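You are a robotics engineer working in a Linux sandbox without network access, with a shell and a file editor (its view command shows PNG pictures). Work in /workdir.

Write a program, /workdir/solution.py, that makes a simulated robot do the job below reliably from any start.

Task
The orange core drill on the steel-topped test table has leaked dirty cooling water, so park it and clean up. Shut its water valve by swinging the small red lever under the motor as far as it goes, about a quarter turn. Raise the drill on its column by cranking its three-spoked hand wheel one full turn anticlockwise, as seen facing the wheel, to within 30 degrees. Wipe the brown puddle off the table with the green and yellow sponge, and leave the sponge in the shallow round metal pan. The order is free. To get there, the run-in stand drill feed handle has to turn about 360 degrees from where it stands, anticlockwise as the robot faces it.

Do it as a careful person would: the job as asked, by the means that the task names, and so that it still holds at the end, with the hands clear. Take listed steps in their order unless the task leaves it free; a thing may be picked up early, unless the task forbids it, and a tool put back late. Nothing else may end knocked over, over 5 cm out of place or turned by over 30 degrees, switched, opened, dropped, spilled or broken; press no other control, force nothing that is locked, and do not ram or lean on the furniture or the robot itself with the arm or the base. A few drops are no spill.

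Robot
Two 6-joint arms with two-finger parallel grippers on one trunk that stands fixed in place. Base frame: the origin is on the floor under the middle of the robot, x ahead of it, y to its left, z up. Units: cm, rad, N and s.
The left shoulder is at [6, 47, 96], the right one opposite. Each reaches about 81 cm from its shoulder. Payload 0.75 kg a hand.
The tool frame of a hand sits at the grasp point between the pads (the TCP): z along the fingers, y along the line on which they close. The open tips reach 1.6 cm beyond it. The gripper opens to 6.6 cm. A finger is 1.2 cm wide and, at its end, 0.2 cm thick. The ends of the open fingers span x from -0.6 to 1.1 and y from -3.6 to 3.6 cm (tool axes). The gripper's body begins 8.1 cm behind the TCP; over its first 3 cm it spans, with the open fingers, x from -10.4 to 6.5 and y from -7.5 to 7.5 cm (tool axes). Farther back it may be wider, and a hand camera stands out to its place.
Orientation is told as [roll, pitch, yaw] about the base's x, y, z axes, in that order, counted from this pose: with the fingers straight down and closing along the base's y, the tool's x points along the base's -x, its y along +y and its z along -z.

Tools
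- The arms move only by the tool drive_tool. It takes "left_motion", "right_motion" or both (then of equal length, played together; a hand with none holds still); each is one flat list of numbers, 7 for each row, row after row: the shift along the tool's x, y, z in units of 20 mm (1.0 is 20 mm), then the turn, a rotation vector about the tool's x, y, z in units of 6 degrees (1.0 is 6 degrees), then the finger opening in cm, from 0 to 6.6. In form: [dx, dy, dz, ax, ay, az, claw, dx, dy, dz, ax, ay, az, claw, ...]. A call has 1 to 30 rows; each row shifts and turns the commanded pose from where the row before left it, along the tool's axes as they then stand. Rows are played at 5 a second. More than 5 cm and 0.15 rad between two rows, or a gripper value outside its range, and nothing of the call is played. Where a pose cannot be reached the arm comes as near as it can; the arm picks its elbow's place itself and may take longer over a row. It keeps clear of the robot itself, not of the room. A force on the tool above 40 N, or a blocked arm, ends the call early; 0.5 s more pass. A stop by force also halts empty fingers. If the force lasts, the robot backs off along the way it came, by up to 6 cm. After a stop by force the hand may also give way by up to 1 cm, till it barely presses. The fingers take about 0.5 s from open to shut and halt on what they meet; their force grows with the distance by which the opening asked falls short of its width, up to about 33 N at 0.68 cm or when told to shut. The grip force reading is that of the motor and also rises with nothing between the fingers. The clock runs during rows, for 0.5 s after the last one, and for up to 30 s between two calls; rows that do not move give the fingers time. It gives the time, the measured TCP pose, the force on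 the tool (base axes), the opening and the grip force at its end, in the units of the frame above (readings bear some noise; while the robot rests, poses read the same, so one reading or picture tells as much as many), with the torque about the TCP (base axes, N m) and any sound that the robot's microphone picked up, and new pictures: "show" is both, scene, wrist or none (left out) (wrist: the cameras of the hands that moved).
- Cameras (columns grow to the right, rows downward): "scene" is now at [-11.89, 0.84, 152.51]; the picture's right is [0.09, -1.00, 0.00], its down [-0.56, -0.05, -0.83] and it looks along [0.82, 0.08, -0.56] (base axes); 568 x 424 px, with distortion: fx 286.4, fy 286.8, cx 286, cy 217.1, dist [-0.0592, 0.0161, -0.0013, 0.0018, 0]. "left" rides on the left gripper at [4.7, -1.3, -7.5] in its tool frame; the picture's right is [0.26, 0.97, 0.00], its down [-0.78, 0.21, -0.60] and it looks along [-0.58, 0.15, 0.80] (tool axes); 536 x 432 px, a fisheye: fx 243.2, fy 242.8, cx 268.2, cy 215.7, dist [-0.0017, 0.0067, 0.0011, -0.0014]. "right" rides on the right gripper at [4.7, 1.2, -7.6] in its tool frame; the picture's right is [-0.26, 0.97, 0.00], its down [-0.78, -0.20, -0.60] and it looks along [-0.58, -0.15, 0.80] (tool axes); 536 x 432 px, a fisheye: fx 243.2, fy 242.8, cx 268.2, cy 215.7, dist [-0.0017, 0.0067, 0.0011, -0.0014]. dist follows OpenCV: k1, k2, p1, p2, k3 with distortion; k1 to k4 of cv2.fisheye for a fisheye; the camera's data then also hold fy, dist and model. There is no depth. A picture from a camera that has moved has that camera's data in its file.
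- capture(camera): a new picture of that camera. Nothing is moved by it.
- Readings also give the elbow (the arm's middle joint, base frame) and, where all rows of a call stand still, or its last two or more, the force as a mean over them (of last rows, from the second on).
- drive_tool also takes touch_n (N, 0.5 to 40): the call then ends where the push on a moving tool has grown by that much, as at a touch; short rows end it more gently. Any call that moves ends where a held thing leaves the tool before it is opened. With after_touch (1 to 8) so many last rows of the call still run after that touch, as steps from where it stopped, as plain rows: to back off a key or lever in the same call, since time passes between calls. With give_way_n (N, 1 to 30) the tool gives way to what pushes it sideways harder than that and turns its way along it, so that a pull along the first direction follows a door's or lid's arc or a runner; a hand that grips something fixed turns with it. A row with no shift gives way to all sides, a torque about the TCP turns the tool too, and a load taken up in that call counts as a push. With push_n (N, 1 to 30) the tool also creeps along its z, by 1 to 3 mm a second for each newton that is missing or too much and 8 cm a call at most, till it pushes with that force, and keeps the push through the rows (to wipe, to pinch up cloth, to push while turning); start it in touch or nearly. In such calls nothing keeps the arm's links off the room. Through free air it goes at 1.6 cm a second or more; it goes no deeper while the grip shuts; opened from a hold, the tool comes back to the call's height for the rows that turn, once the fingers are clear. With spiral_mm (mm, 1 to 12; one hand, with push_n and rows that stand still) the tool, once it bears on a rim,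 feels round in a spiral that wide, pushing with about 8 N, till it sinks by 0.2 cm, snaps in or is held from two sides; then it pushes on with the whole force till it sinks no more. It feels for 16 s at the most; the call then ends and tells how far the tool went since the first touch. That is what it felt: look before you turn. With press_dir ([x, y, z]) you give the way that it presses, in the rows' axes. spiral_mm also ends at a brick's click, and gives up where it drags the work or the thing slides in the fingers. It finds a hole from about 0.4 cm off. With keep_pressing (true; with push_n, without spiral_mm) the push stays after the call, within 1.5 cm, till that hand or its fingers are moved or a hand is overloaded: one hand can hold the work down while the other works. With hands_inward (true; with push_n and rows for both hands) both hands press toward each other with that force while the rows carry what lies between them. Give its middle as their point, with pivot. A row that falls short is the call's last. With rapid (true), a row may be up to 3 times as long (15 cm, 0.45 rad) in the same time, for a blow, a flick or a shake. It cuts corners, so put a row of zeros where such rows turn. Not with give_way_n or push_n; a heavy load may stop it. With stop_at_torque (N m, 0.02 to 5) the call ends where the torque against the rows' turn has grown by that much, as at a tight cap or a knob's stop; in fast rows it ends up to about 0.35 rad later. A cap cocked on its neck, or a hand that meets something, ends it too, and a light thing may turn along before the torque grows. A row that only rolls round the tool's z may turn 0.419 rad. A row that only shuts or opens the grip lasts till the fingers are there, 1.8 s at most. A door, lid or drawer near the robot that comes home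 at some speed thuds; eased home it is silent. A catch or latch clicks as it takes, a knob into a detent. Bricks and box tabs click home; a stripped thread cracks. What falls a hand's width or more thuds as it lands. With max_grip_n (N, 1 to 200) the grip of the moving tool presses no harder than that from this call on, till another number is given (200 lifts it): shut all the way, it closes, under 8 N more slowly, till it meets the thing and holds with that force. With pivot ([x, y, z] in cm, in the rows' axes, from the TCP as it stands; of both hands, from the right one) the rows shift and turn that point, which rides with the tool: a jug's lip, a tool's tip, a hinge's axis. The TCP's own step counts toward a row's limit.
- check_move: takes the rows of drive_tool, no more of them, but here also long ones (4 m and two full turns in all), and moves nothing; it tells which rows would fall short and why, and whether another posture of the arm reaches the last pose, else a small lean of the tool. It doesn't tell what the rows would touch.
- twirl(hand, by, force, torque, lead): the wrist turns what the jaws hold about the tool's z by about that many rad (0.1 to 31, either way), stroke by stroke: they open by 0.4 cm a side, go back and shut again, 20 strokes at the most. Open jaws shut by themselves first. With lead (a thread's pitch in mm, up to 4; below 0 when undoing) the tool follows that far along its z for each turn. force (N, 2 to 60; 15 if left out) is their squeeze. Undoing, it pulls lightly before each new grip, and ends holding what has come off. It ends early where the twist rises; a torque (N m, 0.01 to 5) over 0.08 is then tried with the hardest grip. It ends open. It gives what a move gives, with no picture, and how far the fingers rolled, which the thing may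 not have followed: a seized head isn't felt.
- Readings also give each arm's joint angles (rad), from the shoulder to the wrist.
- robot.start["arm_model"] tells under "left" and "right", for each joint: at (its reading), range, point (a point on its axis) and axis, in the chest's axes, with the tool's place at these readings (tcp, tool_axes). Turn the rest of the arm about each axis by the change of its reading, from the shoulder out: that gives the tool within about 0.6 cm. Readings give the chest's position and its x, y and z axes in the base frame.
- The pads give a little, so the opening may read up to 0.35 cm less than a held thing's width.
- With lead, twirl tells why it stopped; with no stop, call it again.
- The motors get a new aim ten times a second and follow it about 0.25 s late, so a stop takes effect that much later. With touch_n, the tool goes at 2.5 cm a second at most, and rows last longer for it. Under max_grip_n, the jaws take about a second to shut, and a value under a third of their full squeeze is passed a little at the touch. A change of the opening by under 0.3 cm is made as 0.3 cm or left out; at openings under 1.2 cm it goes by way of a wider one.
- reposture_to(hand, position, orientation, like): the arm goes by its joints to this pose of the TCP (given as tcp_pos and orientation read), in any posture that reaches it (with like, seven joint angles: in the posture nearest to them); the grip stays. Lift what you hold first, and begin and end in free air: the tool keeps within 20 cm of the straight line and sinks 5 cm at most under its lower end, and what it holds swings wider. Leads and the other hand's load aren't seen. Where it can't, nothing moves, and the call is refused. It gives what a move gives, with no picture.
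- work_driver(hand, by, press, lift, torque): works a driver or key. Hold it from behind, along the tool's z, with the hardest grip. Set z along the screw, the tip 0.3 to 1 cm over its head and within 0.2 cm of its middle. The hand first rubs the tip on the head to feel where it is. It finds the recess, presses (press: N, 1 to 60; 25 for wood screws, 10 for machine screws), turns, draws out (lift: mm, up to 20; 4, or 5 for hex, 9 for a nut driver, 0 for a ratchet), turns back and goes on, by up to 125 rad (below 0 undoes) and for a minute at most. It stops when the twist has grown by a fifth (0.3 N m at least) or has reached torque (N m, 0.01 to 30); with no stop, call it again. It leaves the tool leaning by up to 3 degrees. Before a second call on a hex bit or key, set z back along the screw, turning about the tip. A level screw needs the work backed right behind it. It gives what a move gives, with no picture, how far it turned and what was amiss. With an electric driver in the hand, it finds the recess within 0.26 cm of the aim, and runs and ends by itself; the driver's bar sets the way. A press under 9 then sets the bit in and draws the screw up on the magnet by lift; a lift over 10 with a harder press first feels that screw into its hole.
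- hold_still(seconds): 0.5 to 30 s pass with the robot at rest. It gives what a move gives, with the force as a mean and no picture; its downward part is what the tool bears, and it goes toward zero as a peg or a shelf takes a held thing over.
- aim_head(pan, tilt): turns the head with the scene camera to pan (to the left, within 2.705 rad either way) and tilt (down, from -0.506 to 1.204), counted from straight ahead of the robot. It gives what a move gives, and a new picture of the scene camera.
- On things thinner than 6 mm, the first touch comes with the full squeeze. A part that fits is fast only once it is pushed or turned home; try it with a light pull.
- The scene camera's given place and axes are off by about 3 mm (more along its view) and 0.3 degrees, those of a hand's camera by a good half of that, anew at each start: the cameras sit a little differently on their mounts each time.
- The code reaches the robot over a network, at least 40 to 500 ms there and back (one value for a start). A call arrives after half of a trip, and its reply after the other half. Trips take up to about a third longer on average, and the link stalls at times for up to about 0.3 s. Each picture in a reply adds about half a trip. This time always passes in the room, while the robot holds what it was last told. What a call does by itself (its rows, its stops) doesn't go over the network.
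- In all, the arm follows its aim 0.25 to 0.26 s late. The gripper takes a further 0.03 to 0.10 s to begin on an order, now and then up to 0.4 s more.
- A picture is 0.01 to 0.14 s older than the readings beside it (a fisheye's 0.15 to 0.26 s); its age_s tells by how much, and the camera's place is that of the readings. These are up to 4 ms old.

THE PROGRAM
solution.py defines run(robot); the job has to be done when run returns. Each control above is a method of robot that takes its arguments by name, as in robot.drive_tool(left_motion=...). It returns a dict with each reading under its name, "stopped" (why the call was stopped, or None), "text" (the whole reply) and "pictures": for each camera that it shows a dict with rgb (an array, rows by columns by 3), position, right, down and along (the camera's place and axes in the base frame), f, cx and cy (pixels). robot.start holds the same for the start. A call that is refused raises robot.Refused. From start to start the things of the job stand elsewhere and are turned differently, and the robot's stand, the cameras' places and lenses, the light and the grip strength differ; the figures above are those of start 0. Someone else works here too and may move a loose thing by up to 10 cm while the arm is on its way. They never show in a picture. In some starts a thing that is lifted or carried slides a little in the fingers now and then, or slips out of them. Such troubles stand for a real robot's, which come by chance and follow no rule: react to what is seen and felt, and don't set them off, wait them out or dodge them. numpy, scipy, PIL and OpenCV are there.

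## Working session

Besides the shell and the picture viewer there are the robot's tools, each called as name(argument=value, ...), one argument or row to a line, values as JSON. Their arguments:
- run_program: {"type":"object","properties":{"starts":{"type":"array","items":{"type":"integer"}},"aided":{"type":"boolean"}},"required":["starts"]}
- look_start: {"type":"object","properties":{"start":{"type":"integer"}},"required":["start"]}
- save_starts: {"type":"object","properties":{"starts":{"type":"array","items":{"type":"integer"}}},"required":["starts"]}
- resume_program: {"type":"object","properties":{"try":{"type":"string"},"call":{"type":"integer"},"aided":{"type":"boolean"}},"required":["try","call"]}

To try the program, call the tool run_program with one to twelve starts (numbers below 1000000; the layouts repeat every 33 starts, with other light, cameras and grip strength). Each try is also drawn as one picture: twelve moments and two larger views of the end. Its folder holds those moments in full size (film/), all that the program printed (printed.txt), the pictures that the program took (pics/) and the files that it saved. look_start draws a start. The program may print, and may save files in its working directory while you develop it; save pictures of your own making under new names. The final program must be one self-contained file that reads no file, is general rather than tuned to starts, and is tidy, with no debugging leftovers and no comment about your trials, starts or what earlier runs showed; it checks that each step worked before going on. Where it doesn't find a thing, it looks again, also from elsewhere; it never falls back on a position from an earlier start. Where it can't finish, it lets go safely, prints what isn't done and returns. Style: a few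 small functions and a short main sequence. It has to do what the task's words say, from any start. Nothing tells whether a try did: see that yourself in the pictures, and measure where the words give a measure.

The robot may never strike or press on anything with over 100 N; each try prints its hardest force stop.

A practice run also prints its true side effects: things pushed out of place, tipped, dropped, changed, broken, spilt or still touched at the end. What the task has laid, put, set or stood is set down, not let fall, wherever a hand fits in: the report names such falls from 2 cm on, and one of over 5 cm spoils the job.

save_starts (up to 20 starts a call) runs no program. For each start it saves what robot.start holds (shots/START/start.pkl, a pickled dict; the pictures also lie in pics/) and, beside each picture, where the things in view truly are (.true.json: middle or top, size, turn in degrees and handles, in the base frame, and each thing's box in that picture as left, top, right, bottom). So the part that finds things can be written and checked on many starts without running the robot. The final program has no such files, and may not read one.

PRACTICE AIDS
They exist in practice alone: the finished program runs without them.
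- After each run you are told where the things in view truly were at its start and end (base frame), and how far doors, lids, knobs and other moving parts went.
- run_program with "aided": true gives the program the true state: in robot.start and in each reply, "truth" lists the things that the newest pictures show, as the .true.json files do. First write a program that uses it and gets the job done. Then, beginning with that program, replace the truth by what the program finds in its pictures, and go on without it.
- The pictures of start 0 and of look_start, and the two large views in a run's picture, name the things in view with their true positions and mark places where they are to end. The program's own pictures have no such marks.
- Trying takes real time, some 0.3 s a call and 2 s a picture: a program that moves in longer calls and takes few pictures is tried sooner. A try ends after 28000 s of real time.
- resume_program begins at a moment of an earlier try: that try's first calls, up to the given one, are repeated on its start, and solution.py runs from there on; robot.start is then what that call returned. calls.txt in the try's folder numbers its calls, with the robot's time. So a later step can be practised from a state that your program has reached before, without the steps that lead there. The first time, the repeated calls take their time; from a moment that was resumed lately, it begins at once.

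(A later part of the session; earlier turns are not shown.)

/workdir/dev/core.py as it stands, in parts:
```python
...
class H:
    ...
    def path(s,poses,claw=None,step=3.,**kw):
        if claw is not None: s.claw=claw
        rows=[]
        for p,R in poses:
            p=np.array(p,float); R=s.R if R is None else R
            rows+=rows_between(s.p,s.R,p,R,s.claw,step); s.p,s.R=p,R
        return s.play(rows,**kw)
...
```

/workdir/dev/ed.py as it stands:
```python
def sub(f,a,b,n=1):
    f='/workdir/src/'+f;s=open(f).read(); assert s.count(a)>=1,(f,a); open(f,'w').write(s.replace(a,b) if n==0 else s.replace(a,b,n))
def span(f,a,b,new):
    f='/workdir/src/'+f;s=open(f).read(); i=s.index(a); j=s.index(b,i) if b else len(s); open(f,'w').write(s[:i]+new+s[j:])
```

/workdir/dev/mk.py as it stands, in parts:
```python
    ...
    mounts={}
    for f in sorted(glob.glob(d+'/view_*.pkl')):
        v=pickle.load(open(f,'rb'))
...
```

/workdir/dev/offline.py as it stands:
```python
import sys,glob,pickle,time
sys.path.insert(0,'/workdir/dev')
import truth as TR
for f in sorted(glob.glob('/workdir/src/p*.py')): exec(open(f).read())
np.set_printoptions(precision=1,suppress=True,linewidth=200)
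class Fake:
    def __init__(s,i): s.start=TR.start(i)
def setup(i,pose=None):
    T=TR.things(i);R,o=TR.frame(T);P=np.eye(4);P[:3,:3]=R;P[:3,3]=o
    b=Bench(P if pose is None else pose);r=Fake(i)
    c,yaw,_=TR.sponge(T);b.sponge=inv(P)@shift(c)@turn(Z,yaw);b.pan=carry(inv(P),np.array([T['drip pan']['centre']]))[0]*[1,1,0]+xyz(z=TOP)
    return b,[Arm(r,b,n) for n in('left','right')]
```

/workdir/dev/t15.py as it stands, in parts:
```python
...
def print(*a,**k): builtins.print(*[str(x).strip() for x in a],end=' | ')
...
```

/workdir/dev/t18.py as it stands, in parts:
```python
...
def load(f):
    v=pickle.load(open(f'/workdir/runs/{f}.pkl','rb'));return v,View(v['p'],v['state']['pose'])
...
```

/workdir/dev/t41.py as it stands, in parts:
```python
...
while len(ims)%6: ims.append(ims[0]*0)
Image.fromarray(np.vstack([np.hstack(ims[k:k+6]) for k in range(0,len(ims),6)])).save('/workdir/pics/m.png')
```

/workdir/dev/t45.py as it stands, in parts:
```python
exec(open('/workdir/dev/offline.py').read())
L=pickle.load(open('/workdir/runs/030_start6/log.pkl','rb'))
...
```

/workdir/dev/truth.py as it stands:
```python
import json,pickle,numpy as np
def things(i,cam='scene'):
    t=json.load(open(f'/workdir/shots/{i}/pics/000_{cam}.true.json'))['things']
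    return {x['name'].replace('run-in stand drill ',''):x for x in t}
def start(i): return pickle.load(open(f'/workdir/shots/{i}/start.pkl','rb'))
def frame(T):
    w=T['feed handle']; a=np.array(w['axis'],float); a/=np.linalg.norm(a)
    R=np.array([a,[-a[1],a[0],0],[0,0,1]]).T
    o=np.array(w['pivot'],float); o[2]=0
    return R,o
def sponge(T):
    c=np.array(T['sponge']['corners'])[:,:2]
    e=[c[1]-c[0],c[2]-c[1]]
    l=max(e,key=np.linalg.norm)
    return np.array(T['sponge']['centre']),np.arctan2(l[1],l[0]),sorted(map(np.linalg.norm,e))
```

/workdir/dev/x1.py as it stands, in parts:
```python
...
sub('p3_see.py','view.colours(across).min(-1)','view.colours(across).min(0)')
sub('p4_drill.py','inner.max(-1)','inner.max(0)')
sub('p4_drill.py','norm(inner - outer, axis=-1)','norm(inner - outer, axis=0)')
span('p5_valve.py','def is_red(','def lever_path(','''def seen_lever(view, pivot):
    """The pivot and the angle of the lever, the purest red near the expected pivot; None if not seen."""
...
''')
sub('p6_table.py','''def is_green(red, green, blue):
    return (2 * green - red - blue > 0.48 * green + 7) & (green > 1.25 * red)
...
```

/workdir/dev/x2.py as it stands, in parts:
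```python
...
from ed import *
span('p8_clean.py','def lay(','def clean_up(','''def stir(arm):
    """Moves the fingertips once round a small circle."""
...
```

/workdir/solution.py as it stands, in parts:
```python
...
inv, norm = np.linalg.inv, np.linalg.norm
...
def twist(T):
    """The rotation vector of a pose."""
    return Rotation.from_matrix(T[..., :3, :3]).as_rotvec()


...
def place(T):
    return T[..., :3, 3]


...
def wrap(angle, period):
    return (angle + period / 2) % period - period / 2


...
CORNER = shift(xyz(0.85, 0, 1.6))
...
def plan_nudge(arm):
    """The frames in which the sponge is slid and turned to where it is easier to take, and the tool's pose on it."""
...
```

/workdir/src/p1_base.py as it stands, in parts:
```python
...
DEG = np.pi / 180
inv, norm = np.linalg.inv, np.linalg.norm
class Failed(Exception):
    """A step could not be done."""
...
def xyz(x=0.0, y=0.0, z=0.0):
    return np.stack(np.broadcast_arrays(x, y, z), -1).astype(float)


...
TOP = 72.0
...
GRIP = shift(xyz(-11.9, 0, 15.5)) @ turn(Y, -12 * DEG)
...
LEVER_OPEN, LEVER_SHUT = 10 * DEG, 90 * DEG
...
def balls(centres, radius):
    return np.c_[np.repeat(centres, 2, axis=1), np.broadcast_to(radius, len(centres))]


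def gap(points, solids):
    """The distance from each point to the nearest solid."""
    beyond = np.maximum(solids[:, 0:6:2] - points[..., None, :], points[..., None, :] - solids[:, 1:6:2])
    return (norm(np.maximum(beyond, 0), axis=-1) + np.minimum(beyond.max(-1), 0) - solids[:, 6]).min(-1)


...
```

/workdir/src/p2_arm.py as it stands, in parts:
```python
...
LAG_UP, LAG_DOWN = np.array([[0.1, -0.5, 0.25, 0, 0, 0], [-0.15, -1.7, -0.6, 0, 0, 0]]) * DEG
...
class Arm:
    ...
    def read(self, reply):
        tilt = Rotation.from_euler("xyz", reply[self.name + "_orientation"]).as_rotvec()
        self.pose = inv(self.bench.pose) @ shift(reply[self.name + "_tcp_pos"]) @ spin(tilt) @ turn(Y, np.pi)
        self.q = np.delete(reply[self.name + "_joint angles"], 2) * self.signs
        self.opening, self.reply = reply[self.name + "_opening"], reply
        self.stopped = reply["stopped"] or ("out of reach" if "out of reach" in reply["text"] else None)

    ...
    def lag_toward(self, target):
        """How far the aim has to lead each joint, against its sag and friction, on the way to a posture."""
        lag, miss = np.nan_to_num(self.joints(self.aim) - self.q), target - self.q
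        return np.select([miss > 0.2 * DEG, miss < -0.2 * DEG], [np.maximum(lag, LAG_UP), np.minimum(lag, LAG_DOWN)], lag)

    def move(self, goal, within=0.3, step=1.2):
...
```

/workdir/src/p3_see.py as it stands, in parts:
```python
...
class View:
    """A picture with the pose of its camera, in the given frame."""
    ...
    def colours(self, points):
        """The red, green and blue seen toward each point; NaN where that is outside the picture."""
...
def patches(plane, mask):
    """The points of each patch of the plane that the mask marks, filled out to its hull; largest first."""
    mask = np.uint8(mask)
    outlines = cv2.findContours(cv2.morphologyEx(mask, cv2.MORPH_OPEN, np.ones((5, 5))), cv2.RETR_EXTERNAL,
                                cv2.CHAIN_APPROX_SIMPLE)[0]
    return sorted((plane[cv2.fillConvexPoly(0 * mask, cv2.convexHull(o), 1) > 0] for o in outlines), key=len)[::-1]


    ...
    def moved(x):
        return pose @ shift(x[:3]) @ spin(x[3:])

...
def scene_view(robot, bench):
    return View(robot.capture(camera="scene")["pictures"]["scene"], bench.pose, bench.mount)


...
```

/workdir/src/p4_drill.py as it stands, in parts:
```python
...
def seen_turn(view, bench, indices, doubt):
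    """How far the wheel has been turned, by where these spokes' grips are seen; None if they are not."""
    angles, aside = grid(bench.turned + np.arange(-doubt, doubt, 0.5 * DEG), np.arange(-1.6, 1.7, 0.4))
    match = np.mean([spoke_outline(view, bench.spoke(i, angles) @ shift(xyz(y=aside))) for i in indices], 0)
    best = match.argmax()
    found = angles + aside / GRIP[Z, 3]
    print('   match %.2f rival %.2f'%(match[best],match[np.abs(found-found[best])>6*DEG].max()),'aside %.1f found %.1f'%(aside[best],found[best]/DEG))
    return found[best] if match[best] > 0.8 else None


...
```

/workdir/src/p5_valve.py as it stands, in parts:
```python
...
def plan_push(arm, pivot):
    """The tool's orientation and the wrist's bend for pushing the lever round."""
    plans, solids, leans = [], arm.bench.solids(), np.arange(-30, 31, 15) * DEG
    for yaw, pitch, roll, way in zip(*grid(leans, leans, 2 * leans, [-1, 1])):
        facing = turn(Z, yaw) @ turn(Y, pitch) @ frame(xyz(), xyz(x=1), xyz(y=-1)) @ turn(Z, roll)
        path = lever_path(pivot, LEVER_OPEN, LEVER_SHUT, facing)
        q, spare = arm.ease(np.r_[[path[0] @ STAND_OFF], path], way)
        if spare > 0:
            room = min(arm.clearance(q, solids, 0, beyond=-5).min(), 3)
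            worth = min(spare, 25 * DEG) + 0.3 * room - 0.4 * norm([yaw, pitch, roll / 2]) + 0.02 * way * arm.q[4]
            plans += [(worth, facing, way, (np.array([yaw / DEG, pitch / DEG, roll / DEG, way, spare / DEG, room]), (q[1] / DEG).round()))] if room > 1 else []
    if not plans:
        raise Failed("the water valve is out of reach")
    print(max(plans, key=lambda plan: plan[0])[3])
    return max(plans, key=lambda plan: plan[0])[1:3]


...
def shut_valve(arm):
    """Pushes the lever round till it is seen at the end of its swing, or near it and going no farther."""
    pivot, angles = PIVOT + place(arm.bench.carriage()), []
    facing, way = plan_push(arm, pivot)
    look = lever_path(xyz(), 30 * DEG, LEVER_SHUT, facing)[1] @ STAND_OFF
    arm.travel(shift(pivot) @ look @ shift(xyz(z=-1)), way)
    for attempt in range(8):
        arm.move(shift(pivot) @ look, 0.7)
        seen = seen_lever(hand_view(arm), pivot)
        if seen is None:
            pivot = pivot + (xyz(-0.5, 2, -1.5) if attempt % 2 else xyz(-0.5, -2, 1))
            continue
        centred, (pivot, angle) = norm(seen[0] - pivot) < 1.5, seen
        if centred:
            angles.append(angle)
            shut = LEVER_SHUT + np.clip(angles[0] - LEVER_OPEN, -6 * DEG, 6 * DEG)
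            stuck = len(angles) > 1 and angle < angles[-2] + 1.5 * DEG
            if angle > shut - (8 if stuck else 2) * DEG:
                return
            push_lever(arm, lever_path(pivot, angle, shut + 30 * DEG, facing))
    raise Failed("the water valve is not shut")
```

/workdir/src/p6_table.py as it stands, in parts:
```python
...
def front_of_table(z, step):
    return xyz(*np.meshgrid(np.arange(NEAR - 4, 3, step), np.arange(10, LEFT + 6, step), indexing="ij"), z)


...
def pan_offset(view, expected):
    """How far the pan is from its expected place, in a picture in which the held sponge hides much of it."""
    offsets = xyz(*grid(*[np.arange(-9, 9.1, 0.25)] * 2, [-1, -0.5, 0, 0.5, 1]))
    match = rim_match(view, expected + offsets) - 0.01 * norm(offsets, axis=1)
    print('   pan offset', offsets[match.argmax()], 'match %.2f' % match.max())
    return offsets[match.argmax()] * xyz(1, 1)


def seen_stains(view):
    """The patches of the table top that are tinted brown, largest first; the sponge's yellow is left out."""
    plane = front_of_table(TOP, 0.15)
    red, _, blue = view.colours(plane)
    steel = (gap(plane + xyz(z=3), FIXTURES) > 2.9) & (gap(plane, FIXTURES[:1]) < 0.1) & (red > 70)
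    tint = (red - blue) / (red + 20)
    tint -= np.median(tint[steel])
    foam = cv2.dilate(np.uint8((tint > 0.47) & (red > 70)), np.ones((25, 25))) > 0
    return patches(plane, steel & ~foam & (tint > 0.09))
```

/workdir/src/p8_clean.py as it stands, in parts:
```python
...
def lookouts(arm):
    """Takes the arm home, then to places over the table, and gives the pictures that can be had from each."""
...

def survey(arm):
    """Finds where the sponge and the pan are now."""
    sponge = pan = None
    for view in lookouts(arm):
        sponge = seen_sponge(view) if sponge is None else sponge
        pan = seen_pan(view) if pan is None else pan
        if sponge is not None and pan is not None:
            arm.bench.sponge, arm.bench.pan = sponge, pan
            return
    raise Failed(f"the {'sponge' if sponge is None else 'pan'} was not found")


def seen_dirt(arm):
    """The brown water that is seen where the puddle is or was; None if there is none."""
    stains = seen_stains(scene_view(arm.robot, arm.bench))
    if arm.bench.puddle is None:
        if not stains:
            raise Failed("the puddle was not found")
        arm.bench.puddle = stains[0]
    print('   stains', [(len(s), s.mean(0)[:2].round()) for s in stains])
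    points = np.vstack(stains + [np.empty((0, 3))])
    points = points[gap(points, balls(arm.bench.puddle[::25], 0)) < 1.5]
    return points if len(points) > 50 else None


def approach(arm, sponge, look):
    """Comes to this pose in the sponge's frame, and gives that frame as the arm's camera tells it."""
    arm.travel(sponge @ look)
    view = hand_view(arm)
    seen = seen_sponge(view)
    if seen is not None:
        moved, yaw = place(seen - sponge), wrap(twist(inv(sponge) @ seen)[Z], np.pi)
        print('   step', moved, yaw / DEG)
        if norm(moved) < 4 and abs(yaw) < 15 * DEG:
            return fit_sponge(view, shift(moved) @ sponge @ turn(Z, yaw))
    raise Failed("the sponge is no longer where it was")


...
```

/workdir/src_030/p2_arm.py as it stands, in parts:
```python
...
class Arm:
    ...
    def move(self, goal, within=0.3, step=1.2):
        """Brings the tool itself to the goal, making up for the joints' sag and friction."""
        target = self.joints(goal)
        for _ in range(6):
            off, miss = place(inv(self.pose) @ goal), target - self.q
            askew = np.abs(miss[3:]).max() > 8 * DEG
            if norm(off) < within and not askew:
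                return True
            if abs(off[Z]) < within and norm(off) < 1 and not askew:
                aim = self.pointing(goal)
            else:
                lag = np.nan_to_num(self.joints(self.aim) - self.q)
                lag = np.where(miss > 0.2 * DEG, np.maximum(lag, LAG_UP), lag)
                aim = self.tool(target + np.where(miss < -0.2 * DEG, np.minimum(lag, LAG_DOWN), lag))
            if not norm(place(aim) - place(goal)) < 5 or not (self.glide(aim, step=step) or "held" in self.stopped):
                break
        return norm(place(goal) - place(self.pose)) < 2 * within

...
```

```bash
cd /workdir; cp -r src src_036; cp solution.py dev/solution_036.py; for r in runs/036_*; do echo "== $r"; grep -E "REFUSED|Trying|NOT|FAILED|nudge \[|stains|pan offset|  hold|STOP [0-9]* : F|STOP short" $r/log.txt | sed -E 's/\] lag.*(wheel|valve|sp)/] \1/; s/array//g' | cut -c1-110; done
```

```text
== runs/036_start34
 65.9 r crank<stroke<raise n3 [-12.2  -0.7 128.5] wheel -233 STOP 3 : F at 40 N 
 99.2 r crank<stroke<raise n3 [-12.2  -0.4 131.3] wheel -354 STOP 3 : F at 40 N 
   stains [(2535, ([-15.,  39.])), (345, ([-7., 57.]))]
   hold 0.14251003611583146 [180.  30.]
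   nudge [ -1.2   3.  -30. ] worth 0.59 press 0.59
   stains [(2556, ([-15.,  39.]))]
   hold 0.6606088381374906 [180.  30.]
   pan offset [ 0.5 -1.2  0.5] match 0.23
   pan offset [-0.2  0.   0.5] match 0.21
   stains []
   stains []
== runs/036_start36
 56.7 r crank<stroke<raise n3 [-11.6  -0.3 128.2] wheel -237 STOP 3 : F at 40 N 
 87.0 r crank<stroke<raise n3 [-11.7  -0.6 131.1] wheel -356 STOP 3 : F at 40 N 
   stains [(2687, ([-15.,  40.])), (540, ([-12.,  54.]))]
   hold -0.72 [ 0. 15.]
   nudge [-1.2  0.  60. ] worth 0.57 press 0.49
   stains [(2669, ([-15.,  40.])), (106, ([-10.,  61.]))]
   hold 0.646179953573892 [180.  30.]
   pan offset [-0.2 -0.2 -0.5] match 0.22
   stains []
   stains []
== runs/036_start39
   REFUSED it found no way there; nothing moved [ 22.3 -49.2 100.5  46.9  34.    9.9] [ 42.8 -80.4 110.5  98.1
 88.6 r crank<stroke<raise n11 [-11.3 -12.6 108.7] wheel -243 STOP 11 : F at 40 N 
137.1 r push_lever<shut_va n20 [ -1.8  -2.4 101. ] valve 0.0 STOP 19 : F at 48 N 
   stains [(2983, ([-15.,  40.]))]
   hold 0.3915838716526479 [180.  20.]
212.4 r wipe<use_sponge<cl n9 [-16.9  35.3  74. ] sp [-17.2  34.9  73.6] -26 STOP 4 : F at 41 N 
   pan offset [ 0.2 -0.2  0. ] match 0.40
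   stains []
   stains [(95, ([-22.,  57.]))]
== runs/036_start40
 55.2 r crank<stroke<raise n10 [-11.9 -10.1 122.8] wheel -191 STOP 10 : F at 40 N 
 63.0 r crank<stroke<raise n3 [-12.2  -0.1 128.4] wheel -236 STOP 3 : F at 40 N 
 88.6 r crank<stroke<raise n10 [-12.  -10.8 124.8] wheel -306 STOP 10 : F at 40 N 
 93.8 r crank<stroke<raise n10 [-12.2  -3.1 130.6] wheel -344 STOP 6 : F at 40 N 
 97.3 r crank<stroke<raise n3 [-12.2  -0.4 131.3] wheel -355 STOP 3 : F at 40 N 
   stains [(2587, ([-15.,  39.])), (45, ([-9., 50.]))]
   hold -0.72 [ 0. 15.]
   nudge [-2.5  0.  30. ] worth 0.19 press 0.48
   stains [(2575, ([-15.,  39.])), (481, ([-9., 60.])), (58, ([-9., 56.]))]
   hold 0.27862121531085643 [180.  25.]
   FAILED a finger caught on the sponge's edge
   stains [(2579, ([-15.,  39.])), (738, ([-9., 59.]))]
   hold 0.25461489131677206 [180.  30.]
   pan offset [0.2 0.2 0. ] match 0.20
   stains []
   stains [(263, ([-20.,  59.]))]
== runs/036_start41
 84.2 r crank<stroke<raise n3 [-11.6  -0.7 131.2] wheel -357 STOP 3 : F at 40 N 
   stains [(2508, ([-15.,  40.])), (200, ([-6., 45.]))]
   hold -0.45066801746853485 [ 0. 35.]
   nudge [-1.2  0.  60. ] worth 0.59 press 0.48
   stains [(2511, ([-15.,  40.]))]
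   hold 0.6692369030726746 [180.  30.]
   pan offset [ 0.  -0.2  0. ] match 0.29
   stains []
   stains []
== runs/036_start43
   stains [(2370, ([-15.,  39.])), (327, ([-9., 60.]))]
   hold 0.4567763409430058 [180.  35.]
   FAILED a finger caught on the sponge's edge
   stains [(2370, ([-15.,  39.])), (348, ([-10.,  60.])), (46, ([-6., 50.]))]
   hold 0.47852264115105086 [180.  35.]
   pan offset [-0.8 -1.  -1. ] match 0.31
   pan offset [ 0.  0. -1.] match 0.36
   stains [(99, ([-20.,  54.]))]
   stains []
== runs/036_start44
 26.4 r crank<stroke<raise n10 [-12.2  -6.9 123.5] wheel -85 STOP 8 : F at 40 N 
   stains [(974, ([-14.,  39.])), (761, ([-17.,  40.]))]
   hold 0.5520313912601016 [180.  30.]
   pan offset [-0.2  0.2 -1. ] match 0.16
   stains []
   stains []
== runs/036_start61
 22.5 l crank<stroke<raise n10 [-11.   -2.6 126.3] wheel -107 STOP 7 : F at 40 N 
 23.9 l crank<stroke<raise n6 [-11.   -1.4 126.7] wheel -111 STOP 5 : F at 40 N 
 25.4 l crank<stroke<raise n6 [-11.1  -0.7 126.8] wheel -114 STOP 5 : F at 40 N 
 51.3 l crank<stroke<raise n10 [-10.9  -1.9 128.9] wheel -229 STOP 10 : F at 40 N 
 52.6 l crank<stroke<raise n1 [-10.8  -2.4 128.8] wheel -227 STOP 1 : F at 40 N 
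   stains [(2518, ([-15.,  40.])), (356, ([-7., 52.])), (76, ([-13.,  60.]))]
   hold 0.6568847067176392 [ 0. 30.]
   pan offset [ 3.2  0.2 -0.5] match 0.11
   pan offset [1.2 0.5 1. ] match 0.13
   pan offset [0. 0. 1.] match 0.12
   stains []
   stains []
```

View /workdir/runs/036_start61/film.png

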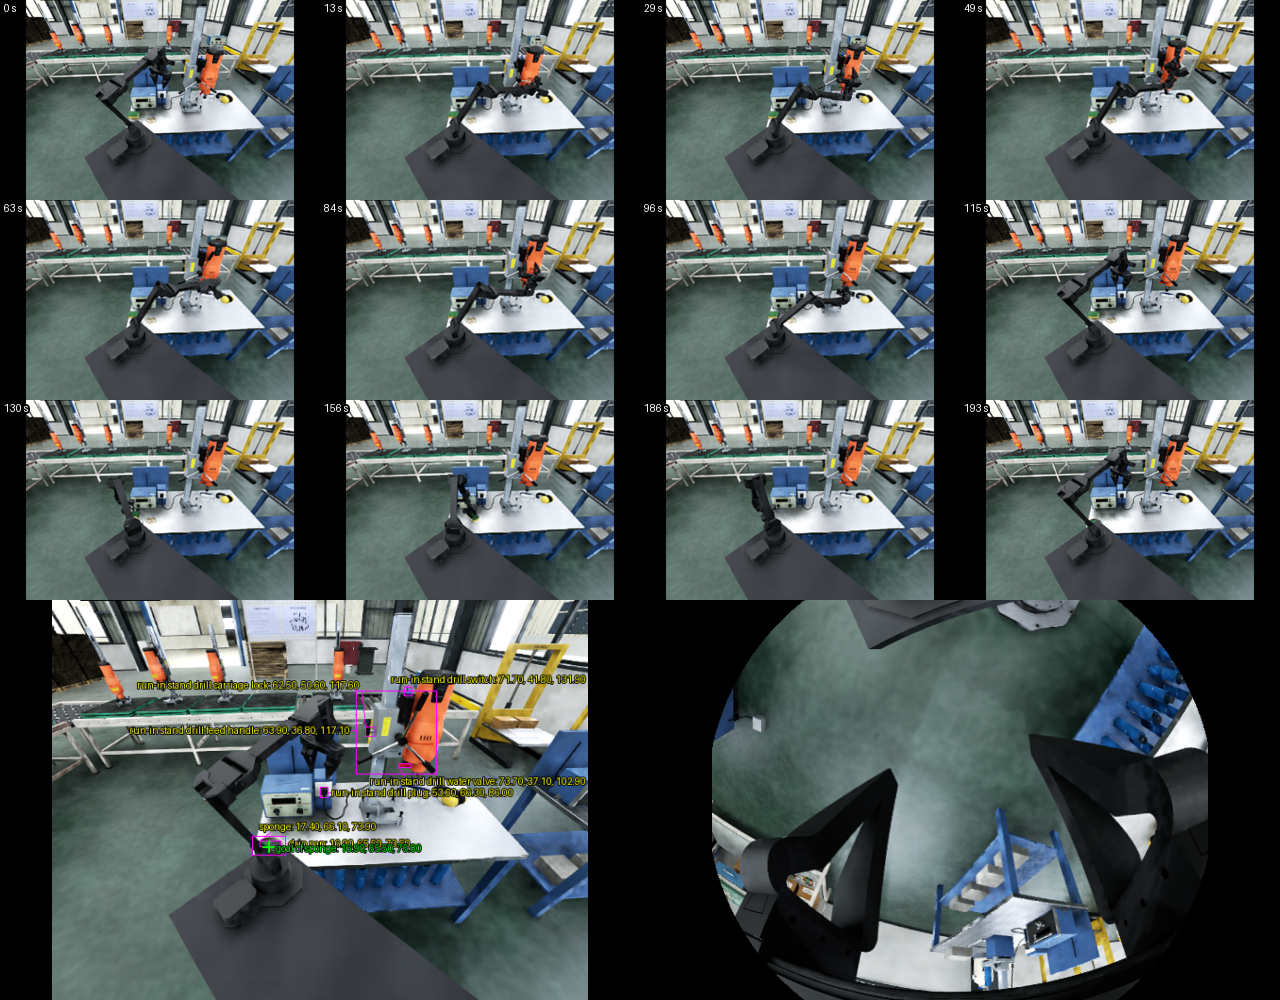

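```bash
cd /workdir; cat > dev/table.py <<'E'
"""table.py glob: first and last scene views of the table front, rectified -> pics/m.png"""
exec(open('/workdir/dev/offline.py').read())
from PIL import Image
cols=[]
for run in sorted(r for g in sys.argv[1:] for r in glob.glob('/workdir/runs/'+g)):
    V=[d for d in (pickle.load(open(f,'rb')) for f in sorted(glob.glob(run+'/view_*.pkl'))) if 'seen_dirt' in d['who']]
    if not V: continue
    ims=[]
    for d in (V[0],V[-1]):
        v=View(d['p'],d['state']['pose'],d['state']['mount']);plane=front_of_table(TOP,0.15)[::-1,::-1][:,30:-50]
        im=np.nan_to_num(np.moveaxis(v.colours(plane),0,-1)).astype(np.uint8).copy()
        cv2.putText(im,run.split('/')[-1],(2,12),0,0.45,(255,0,0),1);ims.append(im)
    cols.append(np.vstack(ims))
n=min(len(cols),4 if len(cols)<=8 else 6)
while len(cols)%n: cols.append(cols[0]*0)
Image.fromarray(np.vstack([np.hstack(cols[k:k+n]) for k in range(0,len(cols),n)])).save('/workdir/pics/m.png')
E
python3 dev/table.py '036*'; grep -nE "pan \[|pan offset|view.*over_pan|sponge [0-9]|fit " runs/036_start61/log.txt | cut -c1-130
```

```text
104:   sponge 9.14 x 6.53 scale 1.03 [-8.8 56.2 75.2] yaw 90
105:   pan [-23.1  52.9  72. ] match 0.22
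107:   pan [-24.9  53.2  72. ] match 0.38
117:   sponge 9.79 x 6.43 scale 0.99 [-8.1 56.7 75.2] yaw 84
119:   fit 1.00
123:   fit 1.00
127:   fit 1.00
131:   fit 1.00
135:   fit 1.00
182:      view 19 left hand_view<over_pan<use_sponge<clean_up<carry_out sp [-23.6  55.2  78.7] 86
183:   pan offset [ 3.2  0.2 -0.5] match 0.11
194:      view 20 left hand_view<over_pan<use_sponge<clean_up<carry_out sp [-20.6  55.   78.5] 78
195:   pan offset [1.2 0.5 1. ] match 0.13
202:      view 21 left hand_view<over_pan<use_sponge<clean_up<carry_out sp [-20.7  55.1  78.5] 78
203:   pan offset [0. 0. 1.] match 0.12
213:   fit 0.95
220:   sponge 3.58 x 3.49 scale 1.86 [-18.2  55.6  75.2] yaw 45
221:   pan [-21.   54.1  72. ] match 0.27
223:   sponge 9.62 x 6.53 scale 0.98 [-22.4  54.5  75.2] yaw 87
224:   pan [-23.1  54.4  72. ] match 0.55
```

View /workdir/pics/m.png

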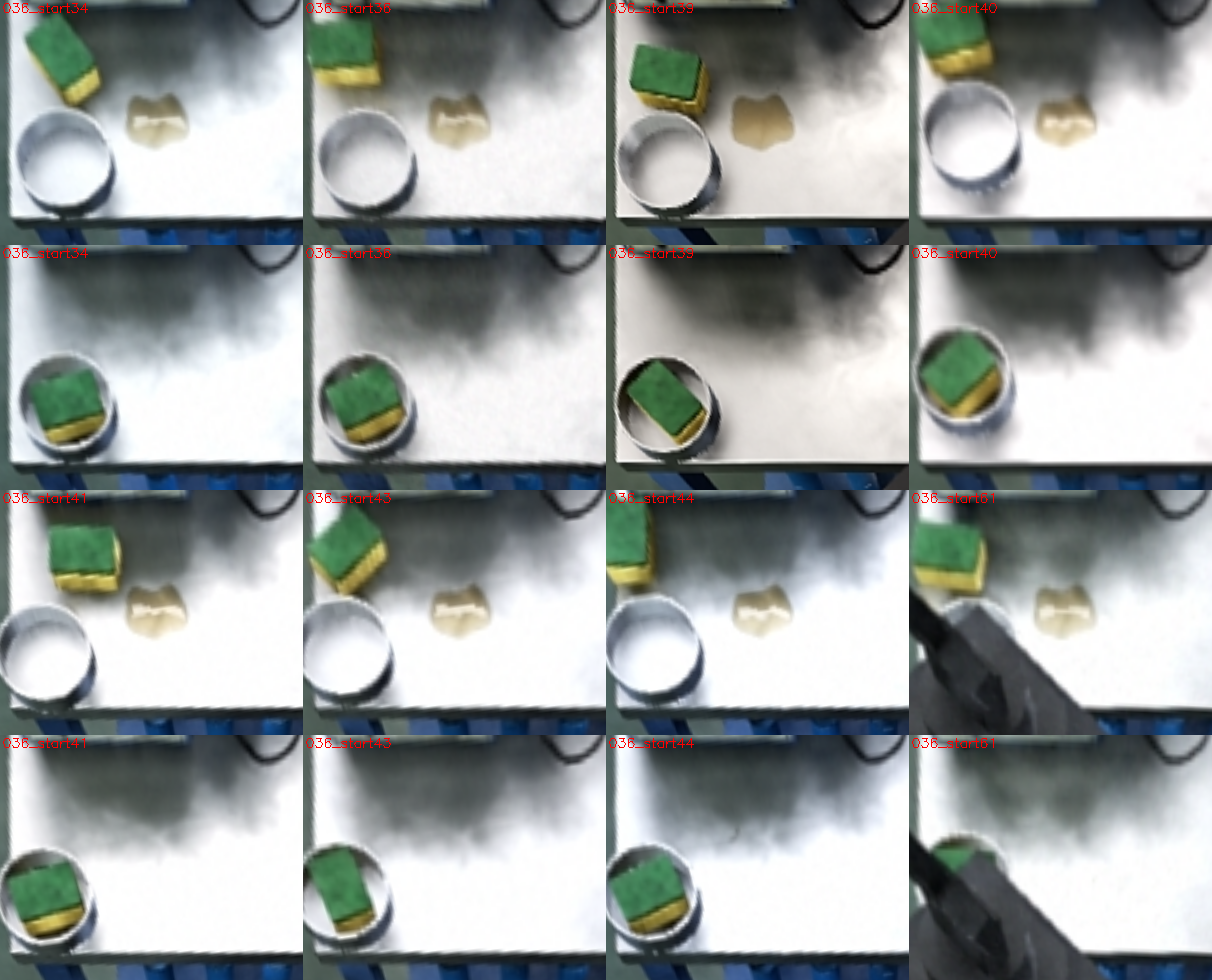

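```bash
cd /workdir; for r in 40 43; do grep -B22 -A3 "finger caught" runs/036_start$r/log.txt | grep -E "tips|sink<|let_go|FAILED" | grep -v view | sed -E 's/ F \[.*\] sp/ sp/' | cut -c1-140; done; grep -B2 -A6 REFUSED runs/036_start39/log.txt | cut -c1-190
```

```text
179.1 l sink<take<use_spon n4 [-10.5  56.   78.7] lag [ 0.7 -0.3  1. ] sp [-8.3 54.5 73.6] -44 
   tips [-2.83, 0.05, 3.37] moved [0.29, -0.06, 0.1] turned [ 0.4 -0.5  0.1]
181.1 l sink<take<use_spon n3 [-10.   55.3  78. ] lag [ 0.7 -0.2  0.9] sp [-8.3 54.5 73.6] -44 
   tips [-1.88, -0.04, 2.8] moved [0.06, -0.04, -0.08] turned [ 0.1 -0.1  0. ]
182.9 l sink<take<use_spon n2 [-9.7 55.1 77.2] lag [ 0.7 -0.2  0.9] sp [-8.3 54.5 73.6] -44 
   tips [-1.59, 0.04, 1.84] moved [0.05, -0.01, 0.12] turned [-0.2 -0.1 -0. ]
185.0 l sink<take<use_spon n4 [-9.1 54.6 75.7] lag [ 0.6 -0.1  0.9] sp [-8.1 54.3 73.9] -42 
   tips [-1.14, 0.01, 0.14] moved [0.44, 0.06, 0.25] turned [6.7 0.4 2.6]
   FAILED a finger caught on the sponge's edge
187.0 l let_go<clean_up<ca n3 [-8.9 54.5 75.9] lag [ 0.7 -0.1  2.3] sp [-7.9 54.3 73.9] -41 
188.4 l grip<let_go<clean_ n3 [-8.9 54.5 76. ] lag [ 0.8 -0.1  2.3] sp [-7.9 54.3 73.9] -41 
191.3 l let_go<clean_up<ca n10 [-9.3 54.6 79.4] lag [ 0.9 -0.2  3.6] sp [-7.9 54.8 73.6] -48 
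120.4 l sink<take<use_spon n4 [-10.8  57.7  79.3] lag [ 0.5 -0.2  0.9] sp [-8.6 54.7 73.6] -45 
   tips [-3.02, 0.05, 3.36] moved [-0.27, -0.09, 0.22] turned [-1.   0.5 -0.3]
121.5 l sink<take<use_spon n2 [-10.6  57.5  78.6] lag [ 0.5 -0.3  0.9] sp [-8.6 54.7 73.6] -45 
   tips [-2.81, 0.07, 2.61] moved [0.02, -0.01, -0.01] turned [-0.1  0.1 -0.2]
122.6 l sink<take<use_spon n2 [-10.3  57.   78. ] lag [ 0.6 -0.2  0.9] sp [-8.6 54.7 73.6] -45 
   tips [-2.24, -0.09, 1.99] moved [0.04, -0.01, 0.02] turned [ 0.  -0.1  0.1]
123.5 l sink<take<use_spon n1 [-10.1  57.   78. ] lag [ 0.5 -0.1  0.9] sp [-8.6 54.7 73.6] -45 
   tips [-2.05, 0.02, 1.95] moved [-0.1, -0.04, 0.0] turned [-0.3  0.2 -0.2]
124.9 l sink<take<use_spon n4 [-9.4 56.4 76.5] lag [ 0.5 -0.2  0.7] sp [-8.3 54.6 73.8] -43 
   tips [-1.64, 0.11, 0.36] moved [0.47, 0.11, 0.06] turned [ 5.8 -0.1  2.3]
   FAILED a finger caught on the sponge's edge
126.2 l let_go<clean_up<ca n3 [-9.6 56.4 76.3] lag [ 0.5 -0.3  2.2] sp [-8.4 54.5 73.9] -44 
127.4 l grip<let_go<clean_ n3 [-9.6 56.4 76.3] lag [ 0.5 -0.3  2.2] sp [-8.4 54.5 74. ] -44 
130.0 l let_go<clean_up<ca n10 [-10.   56.5  79.8] lag [ 0.8 -0.3  3.3] sp [-8.5 55.  73.6] -40 
  3.5 r travel<stroke<rais n1 [-22.9  23.3 125.9] lag [-0.4 -0.3  0.7] F [6 5 9] op 6.6 [ 11 -34  96  23  72   5] wheel 0 
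  5.2 r travel<stroke<rais n1 [-31.5  19.1 143.3] lag [-0.2 -0.5  0.4] F [ 2  2 11] op 6.6 [ 22 -49 100  47  34  10] wheel 0 
   REFUSED it found no way there; nothing moved [ 22.3 -49.2 100.5  46.9  34.    9.9] [ 42.8 -80.4 110.5  98.1 -40.4  17.9]
  7.8 r travel<stroke<rais n1 [-18.6  -0.4 147.7] lag [-0.2 -0.3  0. ] F [3 3 8] op 6.6 [ -7 -62 111  89 -15  10] wheel 0 
  9.2 r travel<stroke<rais n1 [-17.4 -11.3 139.1] lag [-0.1 -0.1 -0.1] F [2 2 8] op 6.6 [-16 -69 116 109 -44   7] wheel 0 
 10.6 r travel<stroke<rais n1 [-21.4 -16.6 126.2] lag [-0.1 -0.1 -0.1] F [3 0 7] op 6.6 [-28 -75 122 129 -70   7] wheel 0 
 12.0 r travel<stroke<rais n1 [-29.  -14.6 113.6] lag [-0.1  0.  -0.1] F [ 3 -1  8] op 6.6 [-40 -82 127 149 -97   6] wheel 0 
 13.2 r travel<stroke<rais n1 [-25.  -14.7 110.5] lag [ 0.2  0.  -0.2] F [-7  0  0] op 6.6 [-24 -76 133 142 -98  14] wheel 0 
 14.4 r travel<stroke<rais n1 [-21.4 -13.6 107.8] lag [ 0.3  0.3 -0.1] F [-8 -2  3] op 6.6 [  -9  -68  140  136 -100   21] wheel 0 
```

```bash
cd /workdir; grep -l "no longer" runs/*/log.txt; grep -c "not held" runs/*/log.txt | grep -v ":0"; cat > dev/jumps.py <<'E'
import pickle,glob,sys,numpy as np
for run in sorted(r for g in sys.argv[1:] for r in glob.glob('/workdir/runs/'+g)):
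    try: L=pickle.load(open(run+'/log.pkl','rb'))
    except Exception: continue
    last={};out=[]
    for e in L:
        t=e['r'].get('truth') or []
        t=t['things'] if isinstance(t,dict) else t
        tcp=np.array([e['r']['left_tcp_pos'],e['r']['right_tcp_pos']])
        for x in t:
            if x['name'] in('sponge','drip pan'):
                c=np.array(x['centre']);d=np.linalg.norm(tcp-c,axis=1).min()
                if x['name'] in last:
                    c0,d0=last[x['name']]
                    if np.linalg.norm(c-c0)>1.5 and (min(d,d0)>7 or x['name']!='sponge'): out.append((x['name'],e['r']['clock'],e['who'][:20],(c-c0).round(1).tolist()))
                last[x['name']]=c,d
    if out: print(run.split('/')[-1],out)
E
python3 dev/jumps.py '02[0-9]*' '03*' | cut -c1-250
```

```text
runs/027_start13/log.txt
runs/030_start9/log.txt
runs/023_start12/log.txt:1
021_start2 [('drip pan', 18.0, '', [-2.7, 0.9, 0.0])]
021_start20 [('sponge', 26.3, '', [0.1, 0.8, -1.4]), ('drip pan', 29.5, '', [-0.2, 1.8, 0.0])]
027_start28 [('drip pan', 337.3, 'move<use_sponge<clea', [-1.7, 1.5, 0.0]), ('drip pan', 350.8, 'move<let_go<clean_up', [1.8, 4.8, 0.0])]
027_start5 [('drip pan', 126.4, 'move<let_go<clean_up', [-1.3, 0.8, 0.0])]
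036_start61 [('drip pan', 181.0, 'stir<lay<use_sponge', [0.6, 2.0, 0.0])]
```

```bash
cd /workdir; cat > dev/x3.py <<'E'
import sys,re; sys.path.insert(0,'/workdir/dev')
from ed import *
import glob,os
for f in glob.glob('/workdir/src/p[1-8]*.py'):
    L=open(f).read().split('\n')
    L=[l for l in L if not re.match(r"\s*(print\(|e=inv|best = max\(range)",l)]
    open(f,'w').write('\n'.join(L))
sub('p5_valve.py',"[(worth, facing, way, (np.array([yaw / DEG, pitch / DEG, roll / DEG, way, spare / DEG, room]), (q[1] / DEG).round()))]","[(worth, facing, way)]")
sub('p5_valve.py',"[1:3]","[1:]")
sub('p5_valve.py',"""            shut = LEVER_SHUT + np.clip(angles[0] - LEVER_OPEN, -6 * DEG, 6 * DEG)
""","""            slant = angles[0] - LEVER_OPEN  # the hand camera's own roll shows in the open lever's angle
            shut = LEVER_SHUT + (slant if abs(slant) < 8 * DEG else 0)
""")
sub('p4_drill.py',"""    best = match.argmax()
    found = angles + aside / GRIP[Z, 3]
    return found[best] if match[best] > 0.8 else None
""","""    return (angles + aside / GRIP[Z, 3])[match.argmax()] if match.max() > 0.8 else None
""")
sub('p2_arm.py',"""        return np.select([miss > 0.2 * DEG, miss < -0.2 * DEG], [np.maximum(lag, LAG_UP), np.minimum(lag, LAG_DOWN)], lag)
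""","""        lag = np.where(miss > 0.2 * DEG, np.maximum(lag, LAG_UP), lag)
        return np.where(miss < -0.2 * DEG, np.minimum(lag, LAG_DOWN), lag)
""")
sub('p6_table.py','''    """How far the pan is from its expected place, in a picture in which the held sponge hides much of it."""''',
'''    """How far the pan is from its expected place, where the held sponge hides it unless it has been moved."""''')
sub('p6_table.py',"return offsets[match.argmax()] * xyz(1, 1)","return offsets[match.argmax()] * xyz(1, 1) if match.max() > 0.14 else xyz()")
sub('p6_table.py',"""    return patches(plane, steel & ~foam & (tint > 0.09))
""",'''    brown = cv2.morphologyEx(np.uint8(steel & ~foam & (tint > 0.09)), cv2.MORPH_OPEN, np.ones((5, 5)))
    return patches(plane, cv2.morphologyEx(brown, cv2.MORPH_CLOSE, np.ones((11, 11))))  # closed across the glints


def seen_puddle(view):
    """Points of the puddle, the one large stain; None if not seen."""
    return next((stain for stain in seen_stains(view) if len(stain) > 1200), None)
''')
span('p8_clean.py','def survey(','def approach(','''def survey(arm):
    """Finds where the sponge and the pan are now and, the first time, the puddle."""
    missing = {"sponge": seen_sponge, "pan": seen_pan, **({"puddle": seen_puddle} if arm.bench.puddle is None else {})}
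    for view in lookouts(arm):
        for name, find in list(missing.items()):
            found = find(view)
            if found is not None:
                setattr(arm.bench, name, found)
                del missing[name]
        if not missing:
            return
    raise Failed(f"the {' and the '.join(missing)} could not be found")


def seen_dirt(arm):
    """The brown water that is left where the puddle was; None if there is none."""
    points = np.vstack(seen_stains(scene_view(arm.robot, arm.bench)) + [np.empty((0, 3))])
    points = points[gap(points, balls(arm.bench.puddle[::25], 0)) < 1.5]
    return points if len(points) > 50 else None


''')
E
python3 dev/x3.py; grep -n "print" src/*.py | cut -c1-100; awk 'length>120{print FILENAME": "FNR}' src/*.py
cat > dev/t46.py <<'E'
exec(open('/workdir/dev/offline.py').read())
B=pickle.load(open('/workdir/dev/benches.pkl','rb'))
def show(s): return [(len(x),*x.mean(0)[:2].round().astype(int).tolist()) for x in s[:2]]
big=[];sec=[]
for i in range(33):
    s=seen_stains(View(TR.start(i)['pictures']['scene'],*B[i]));big.append(len(s[0]));sec.append(len(s[1]) if len(s)>1 else 0)
    if norm(s[0].mean(0)[:2]-[-15.3,39.7])>0.9: print(i,show(s),np.ptp(s[0],axis=0))
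print(sorted(big),sorted(sec)[-6:])
for run in sorted(glob.glob('/workdir/runs/036*'))+sorted(glob.glob('/workdir/runs/030*')):
    out=[]
    for f in sorted(glob.glob(run+'/view_*.pkl')):
        d=pickle.load(open(f,'rb'))
        if 'lookouts' in d['who'] and (d['state']['puddle'] is None or d['p']['model']=='fisheye'):
            v=View(d['p'],d['state']['pose'],d['mount'] if d['p']['model']=='fisheye' else d['state']['mount']);out.append((d['p']['model'][:1],show(seen_stains(v))))
    print(run[-11:],out[:5])
E
python3 dev/t46.py | cut -c1-250
```

```text
src/p9_main.py:21:            print(f"Trying again to {what}: {failure}." if first else f"NOT DONE: 
src/p9_main.py:29:        print("NOT DONE: nothing of the job, as the test table was not found.")
[2038, 2221, 2302, 2391, 2439, 2441, 2441, 2467, 2476, 2484, 2510, 2511, 2520, 2549, 2552, 2564, 2606, 2625, 2625, 2631, 2641, 2652, 2656, 2693, 2703, 2705, 2711, 2714, 2722, 2722, 2763, 2800, 2846] [348, 527, 754, 764, 838, 1112]
036_start34 [('r', [(2507, -15, 39), (341, -7, 57)])]
036_start36 [('r', [(2664, -15, 40), (565, -12, 54)])]
036_start39 [('r', [(2990, -15, 40)])]
036_start40 [('r', [(2580, -15, 39), (25, -9, 50)])]
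036_start41 [('r', [(2523, -15, 40), (200, -6, 45)])]
036_start43 [('r', [(2395, -15, 39), (318, -9, 60)])]
036_start44 [('r', [(1852, -15, 40), (115, -10, 61)])]
036_start61 [('r', [(2525, -15, 40), (359, -7, 52)]), ('f', [(2632, -17, 40), (339, -13, 59)]), ('f', [])]
/030_start2 [('r', [(2707, -15, 40), (944, -7, 50)])]
030_start26 [('r', [(2573, -15, 40)])]
030_start28 [('r', [(2582, -15, 40)]), ('f', [(2629, -17, 40), (349, -13, 59)]), ('f', [(2628, -17, 40), (30, -14, 61)]), ('f', [(869, -21, 55), (30, -25, 58)]), ('f', [])]
/030_start4 [('r', [(2779, -15, 40), (68, -9, 49)])]
/030_start6 []
/030_start9 [('r', [(2568, -15, 40)]), ('f', []), ('f', [])]
```

```bash
cd /workdir; cat >> dev/devlog.py <<'E'
def traced(name, show):
    f = globals()[name]
    def keep(*a, **k):
        try: r = f(*a, **k)
        except Failed as e:
            print('   FAILED', name, e); raise
        if show: print('   >', name, None if r is None else show(r, *a))
        return r
    globals()[name] = keep
yaw_of = lambda T: wrap(twist(T)[Z], np.pi) / DEG
traced('seen_turn', lambda r, *a: '%.1f' % (r / DEG))
traced('seen_lever', lambda r, v, p: '%s %.1f' % (r[0] - p, r[1] / DEG))
traced('seen_sponge', lambda r, *a: '%s %.0f' % (place(r), yaw_of(r)))
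traced('fit_sponge', lambda r, v, s: '%s %s' % (place(inv(s) @ r), twist(inv(s) @ r) / DEG))
traced('seen_pan', lambda r, *a: r)
traced('pan_offset', lambda r, *a: r)
traced('seen_puddle', lambda r, *a: len(r))
traced('seen_dirt', lambda r, *a: '%d %s' % (len(r), r.mean(0)))
traced('lies_flat', lambda r, *a: r)
traced('plan_nudge', lambda r, *a: '%s %.0f' % (place(r[0][-1] - r[0][0]), twist(inv(r[0][0]) @ r[0][-1])[Z] / DEG))
traced('sink', lambda r, arm, *a: place(inv(r) @ arm.pose @ CORNER).round(2).tolist())
for _n in ('use_sponge', 'nudge'): traced(_n, None)
_plan_holds = plan_holds
def plan_holds(arm, s):
    r = _plan_holds(arm, s)
    if len(s) == 1: print('   > hold %.2f end %.0f tilt %.0f' % (r[0][0], r[0][1] / DEG, r[0][2] / DEG))
    return r
E
cat > dev/brief.sh <<'E'
#!/bin/bash
# brief.sh glob: one line of notable events per run
for r in /workdir/runs/$1; do echo "${r##*/}: $(grep -E "REFUSED|Trying|NOT|FAILED (use|nudge)|plan_nudge|pan_offset|> hold|seen_dirt [0-9]|lies_flat F|seen_turn None|seen_lever None|STOP short" $r/log.txt | sed -E 's/^ *> //; s/.*(r|l) ([a-z_]+)<.*STOP short/short(\2)/; s/ *REFUSED.*/REFUSED/; s/ end [0-9]+ tilt [0-9]+//; s/seen_dirt ([0-9]+).*/dirt \1/; s/plan_nudge.*/nudge/; s/pan_offset/pan/; s/ +/ /g' | cut -c1-90 | tr '\n' ';')"; done
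E
python3 dev/mk.py final; python3 -m pyflakes solution.py 2>/dev/null; wc solution.py; cat src/p8_clean.py | sed -n 1,200p | tail -n +36
```

```text
 1164  7105 53780 solution.py
def approach(arm, sponge, look):
    """Comes to this pose in the sponge's frame, and gives that frame as the arm's camera tells it."""
    arm.travel(sponge @ look)
    view = hand_view(arm)
    seen = seen_sponge(view)
    if seen is not None:
        moved, yaw = place(seen - sponge), wrap(twist(inv(sponge) @ seen)[Z], np.pi)
        if norm(moved) < 4 and abs(yaw) < 15 * DEG:
            return fit_sponge(view, shift(moved) @ sponge @ turn(Z, yaw))
    raise Failed("the sponge is no longer where it was")


def nudge(arm):
    """Slides and turns the sponge under the fingertips."""
    frames, press = plan_nudge(arm)
    felt = approach(arm, frames[0], lifted(press @ STAND_OFF, 1))
    path = shift(place(felt - frames[0])) @ frames @ press
    arm.grip(SPREAD)
    arm.move(lifted(path[0], 0.5), 0.4)
    arm.glide(*lifted(path, -1.7), step=0.8)
    arm.move(lifted(arm.pose, 4), 1.0)


def check_hold(arm):
    if arm.reply[arm.name + "_grip_force"] < 4.5:
        raise Failed("the sponge is not held")


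def sink(arm, sponge, pose):
    """Steers the fingertips to their place at this pose in the sponge's frame, and gives that frame as seen then."""
    by = place((sponge @ pose - arm.pose) @ CORNER)
    by -= arm.pose[:3, Z] * min(by @ arm.pose[:3, Z], 0)  # drawing back would bring the joints' backlash into play
    arm.glide(arm.pointing(shift(by) @ arm.pose), step=0.5)
    seen = fit_sponge(hand_view(arm), sponge)
    return seen


def take(arm, end, tilt):
    """Grips the sponge. The jaws barely span it, and a finger that catches on its edge would roll it over.

    Gives the shift from where things are to where the arm reckons them."""
    sponge = arm.bench.sponge @ turn(Z, end)
    felt = approach(arm, sponge, holding(tilt, 6))
    arm.move(felt @ holding(tilt, 3.5), 0.4)
    for step, height in enumerate([2, 1, 0.35, 0.35, 0.35]):
        felt = sink(arm, felt, holding(tilt, height))
        if step > 1 and abs(place(inv(felt) @ arm.pose @ CORNER)[Y]) < 0.06:
            break
    if norm(twist(inv(felt) @ sink(arm, felt, holding(tilt, -1.3)))) > 3 * DEG:
        raise Failed("a finger caught on the sponge's edge")
    arm.glide(arm.pointing(felt @ holding(tilt)), step=0.5)
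    arm.grip(PINCH)
    check_hold(arm)
    return shift(place(felt - sponge))


def ferry(arm, tilt, error, paths):
    """Carries the held sponge to over the start of the best of these paths, and gives the tool's poses on that path."""
    way, path = plan_ferry(arm, tilt, inv(error) @ arm.pose @ inv(holding(tilt)), paths)
    for pose in error @ way @ holding(tilt):
        if not arm.move(pose, 0.7):
            raise Failed("the sponge could not be carried")
        check_hold(arm)
    return error @ path @ holding(tilt)


def wipe(arm, path):
    arm.move(path[0], 0.5)
    for pose in lifted(np.r_[path, path], -1.3):
        if not arm.glide(pose, step=1.2):
            arm.glide(pose, step=1.2)
        check_hold(arm)


def over_pan(arm, tilt, error):
    """Carries the sponge over the pan, wherever that is seen now, and gives the tool's pose for laying it in."""
    bench = arm.bench
    for _ in range(4):
        goal = ferry(arm, tilt, error, lays(bench))[0]
        moved = pan_offset(hand_view(arm), bench.pan + place(error))
        if norm(moved) < 1.2:
            return shift(moved) @ goal
        bench.pan = bench.pan + moved
    raise Failed("the pan was not found")


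def stir(arm):
    """Moves the fingertips once round a small circle."""
    circle = shift(1.3 * xyz(np.cos(ALL_ROUND[::4]), np.sin(ALL_ROUND[::4]))) @ arm.pose
    arm.glide(*map(arm.pointing, circle), arm.aim)


def lies_flat(arm, sponge):
    with suppress(Failed):
        return norm(twist(inv(sponge) @ fit_sponge(hand_view(arm), sponge))[:2]) < 9 * DEG
    return False


def lay(arm, tilt, goal):
    """Sets the sponge down in the pan. Stirring gets it off the rim and leaves room all round for letting go."""
    arm.move(lifted(goal, 3.5), 0.3)
    arm.move(goal, 0.5)
    sponge = arm.pose @ inv(holding(tilt))
    stir(arm)
    arm.let_go()
    for _ in range(3):
        if lies_flat(arm, sponge):
            return
        arm.grip(SPREAD)
        arm.move(sponge @ holding(tilt, -1.2), 0.5, step=0.6)
        stir(arm)
        arm.move(lifted(arm.pose, 4), 1.0)
        arm.grip(WIDE)


def use_sponge(arm, dirt, end, tilt):
    """Takes the sponge, wipes until the table is clean and lays the sponge in the pan, or else back on the table."""
    error = take(arm, end, tilt)
    low = place(arm.pose)[Z]
    try:
        for _ in range(3):
            if dirt is not None:
                wipe(arm, ferry(arm, tilt, error, wipes(dirt)))
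            goal = over_pan(arm, tilt, error)
            dirt = seen_dirt(arm)
            if dirt is None:
                break
    except Failed:
        check_hold(arm)
        with suppress(Failed):
            ferry(arm, tilt, error, wipes(arm.bench.puddle))
        arm.move(lifted(arm.pose, low - place(arm.pose)[Z]))
        raise
    lay(arm, tilt, goal)


def clean_up(arm):
    bench, trouble = arm.bench, "the table is not clean, or the sponge not in the pan"
    for attempt in range(9):
        survey(arm)
        dirt = seen_dirt(arm)
        if gap(bench.puddle, balls(place(bench.sponge)[None], 4)).min() < 0:
            dirt = bench.puddle
        if dirt is None and norm((place(bench.sponge) - bench.pan)[:2]) < 3:
            return
        worth, *hold = plan_holds(arm, bench.sponge[None])[0]
        try:
            if worth < max(0.35 - 0.08 * attempt, 0.05):
                nudge(arm)
            else:
                use_sponge(arm, dirt, *hold)
        except Failed as failure:
            trouble = failure
        arm.let_go()
    raise Failed(trouble)
```

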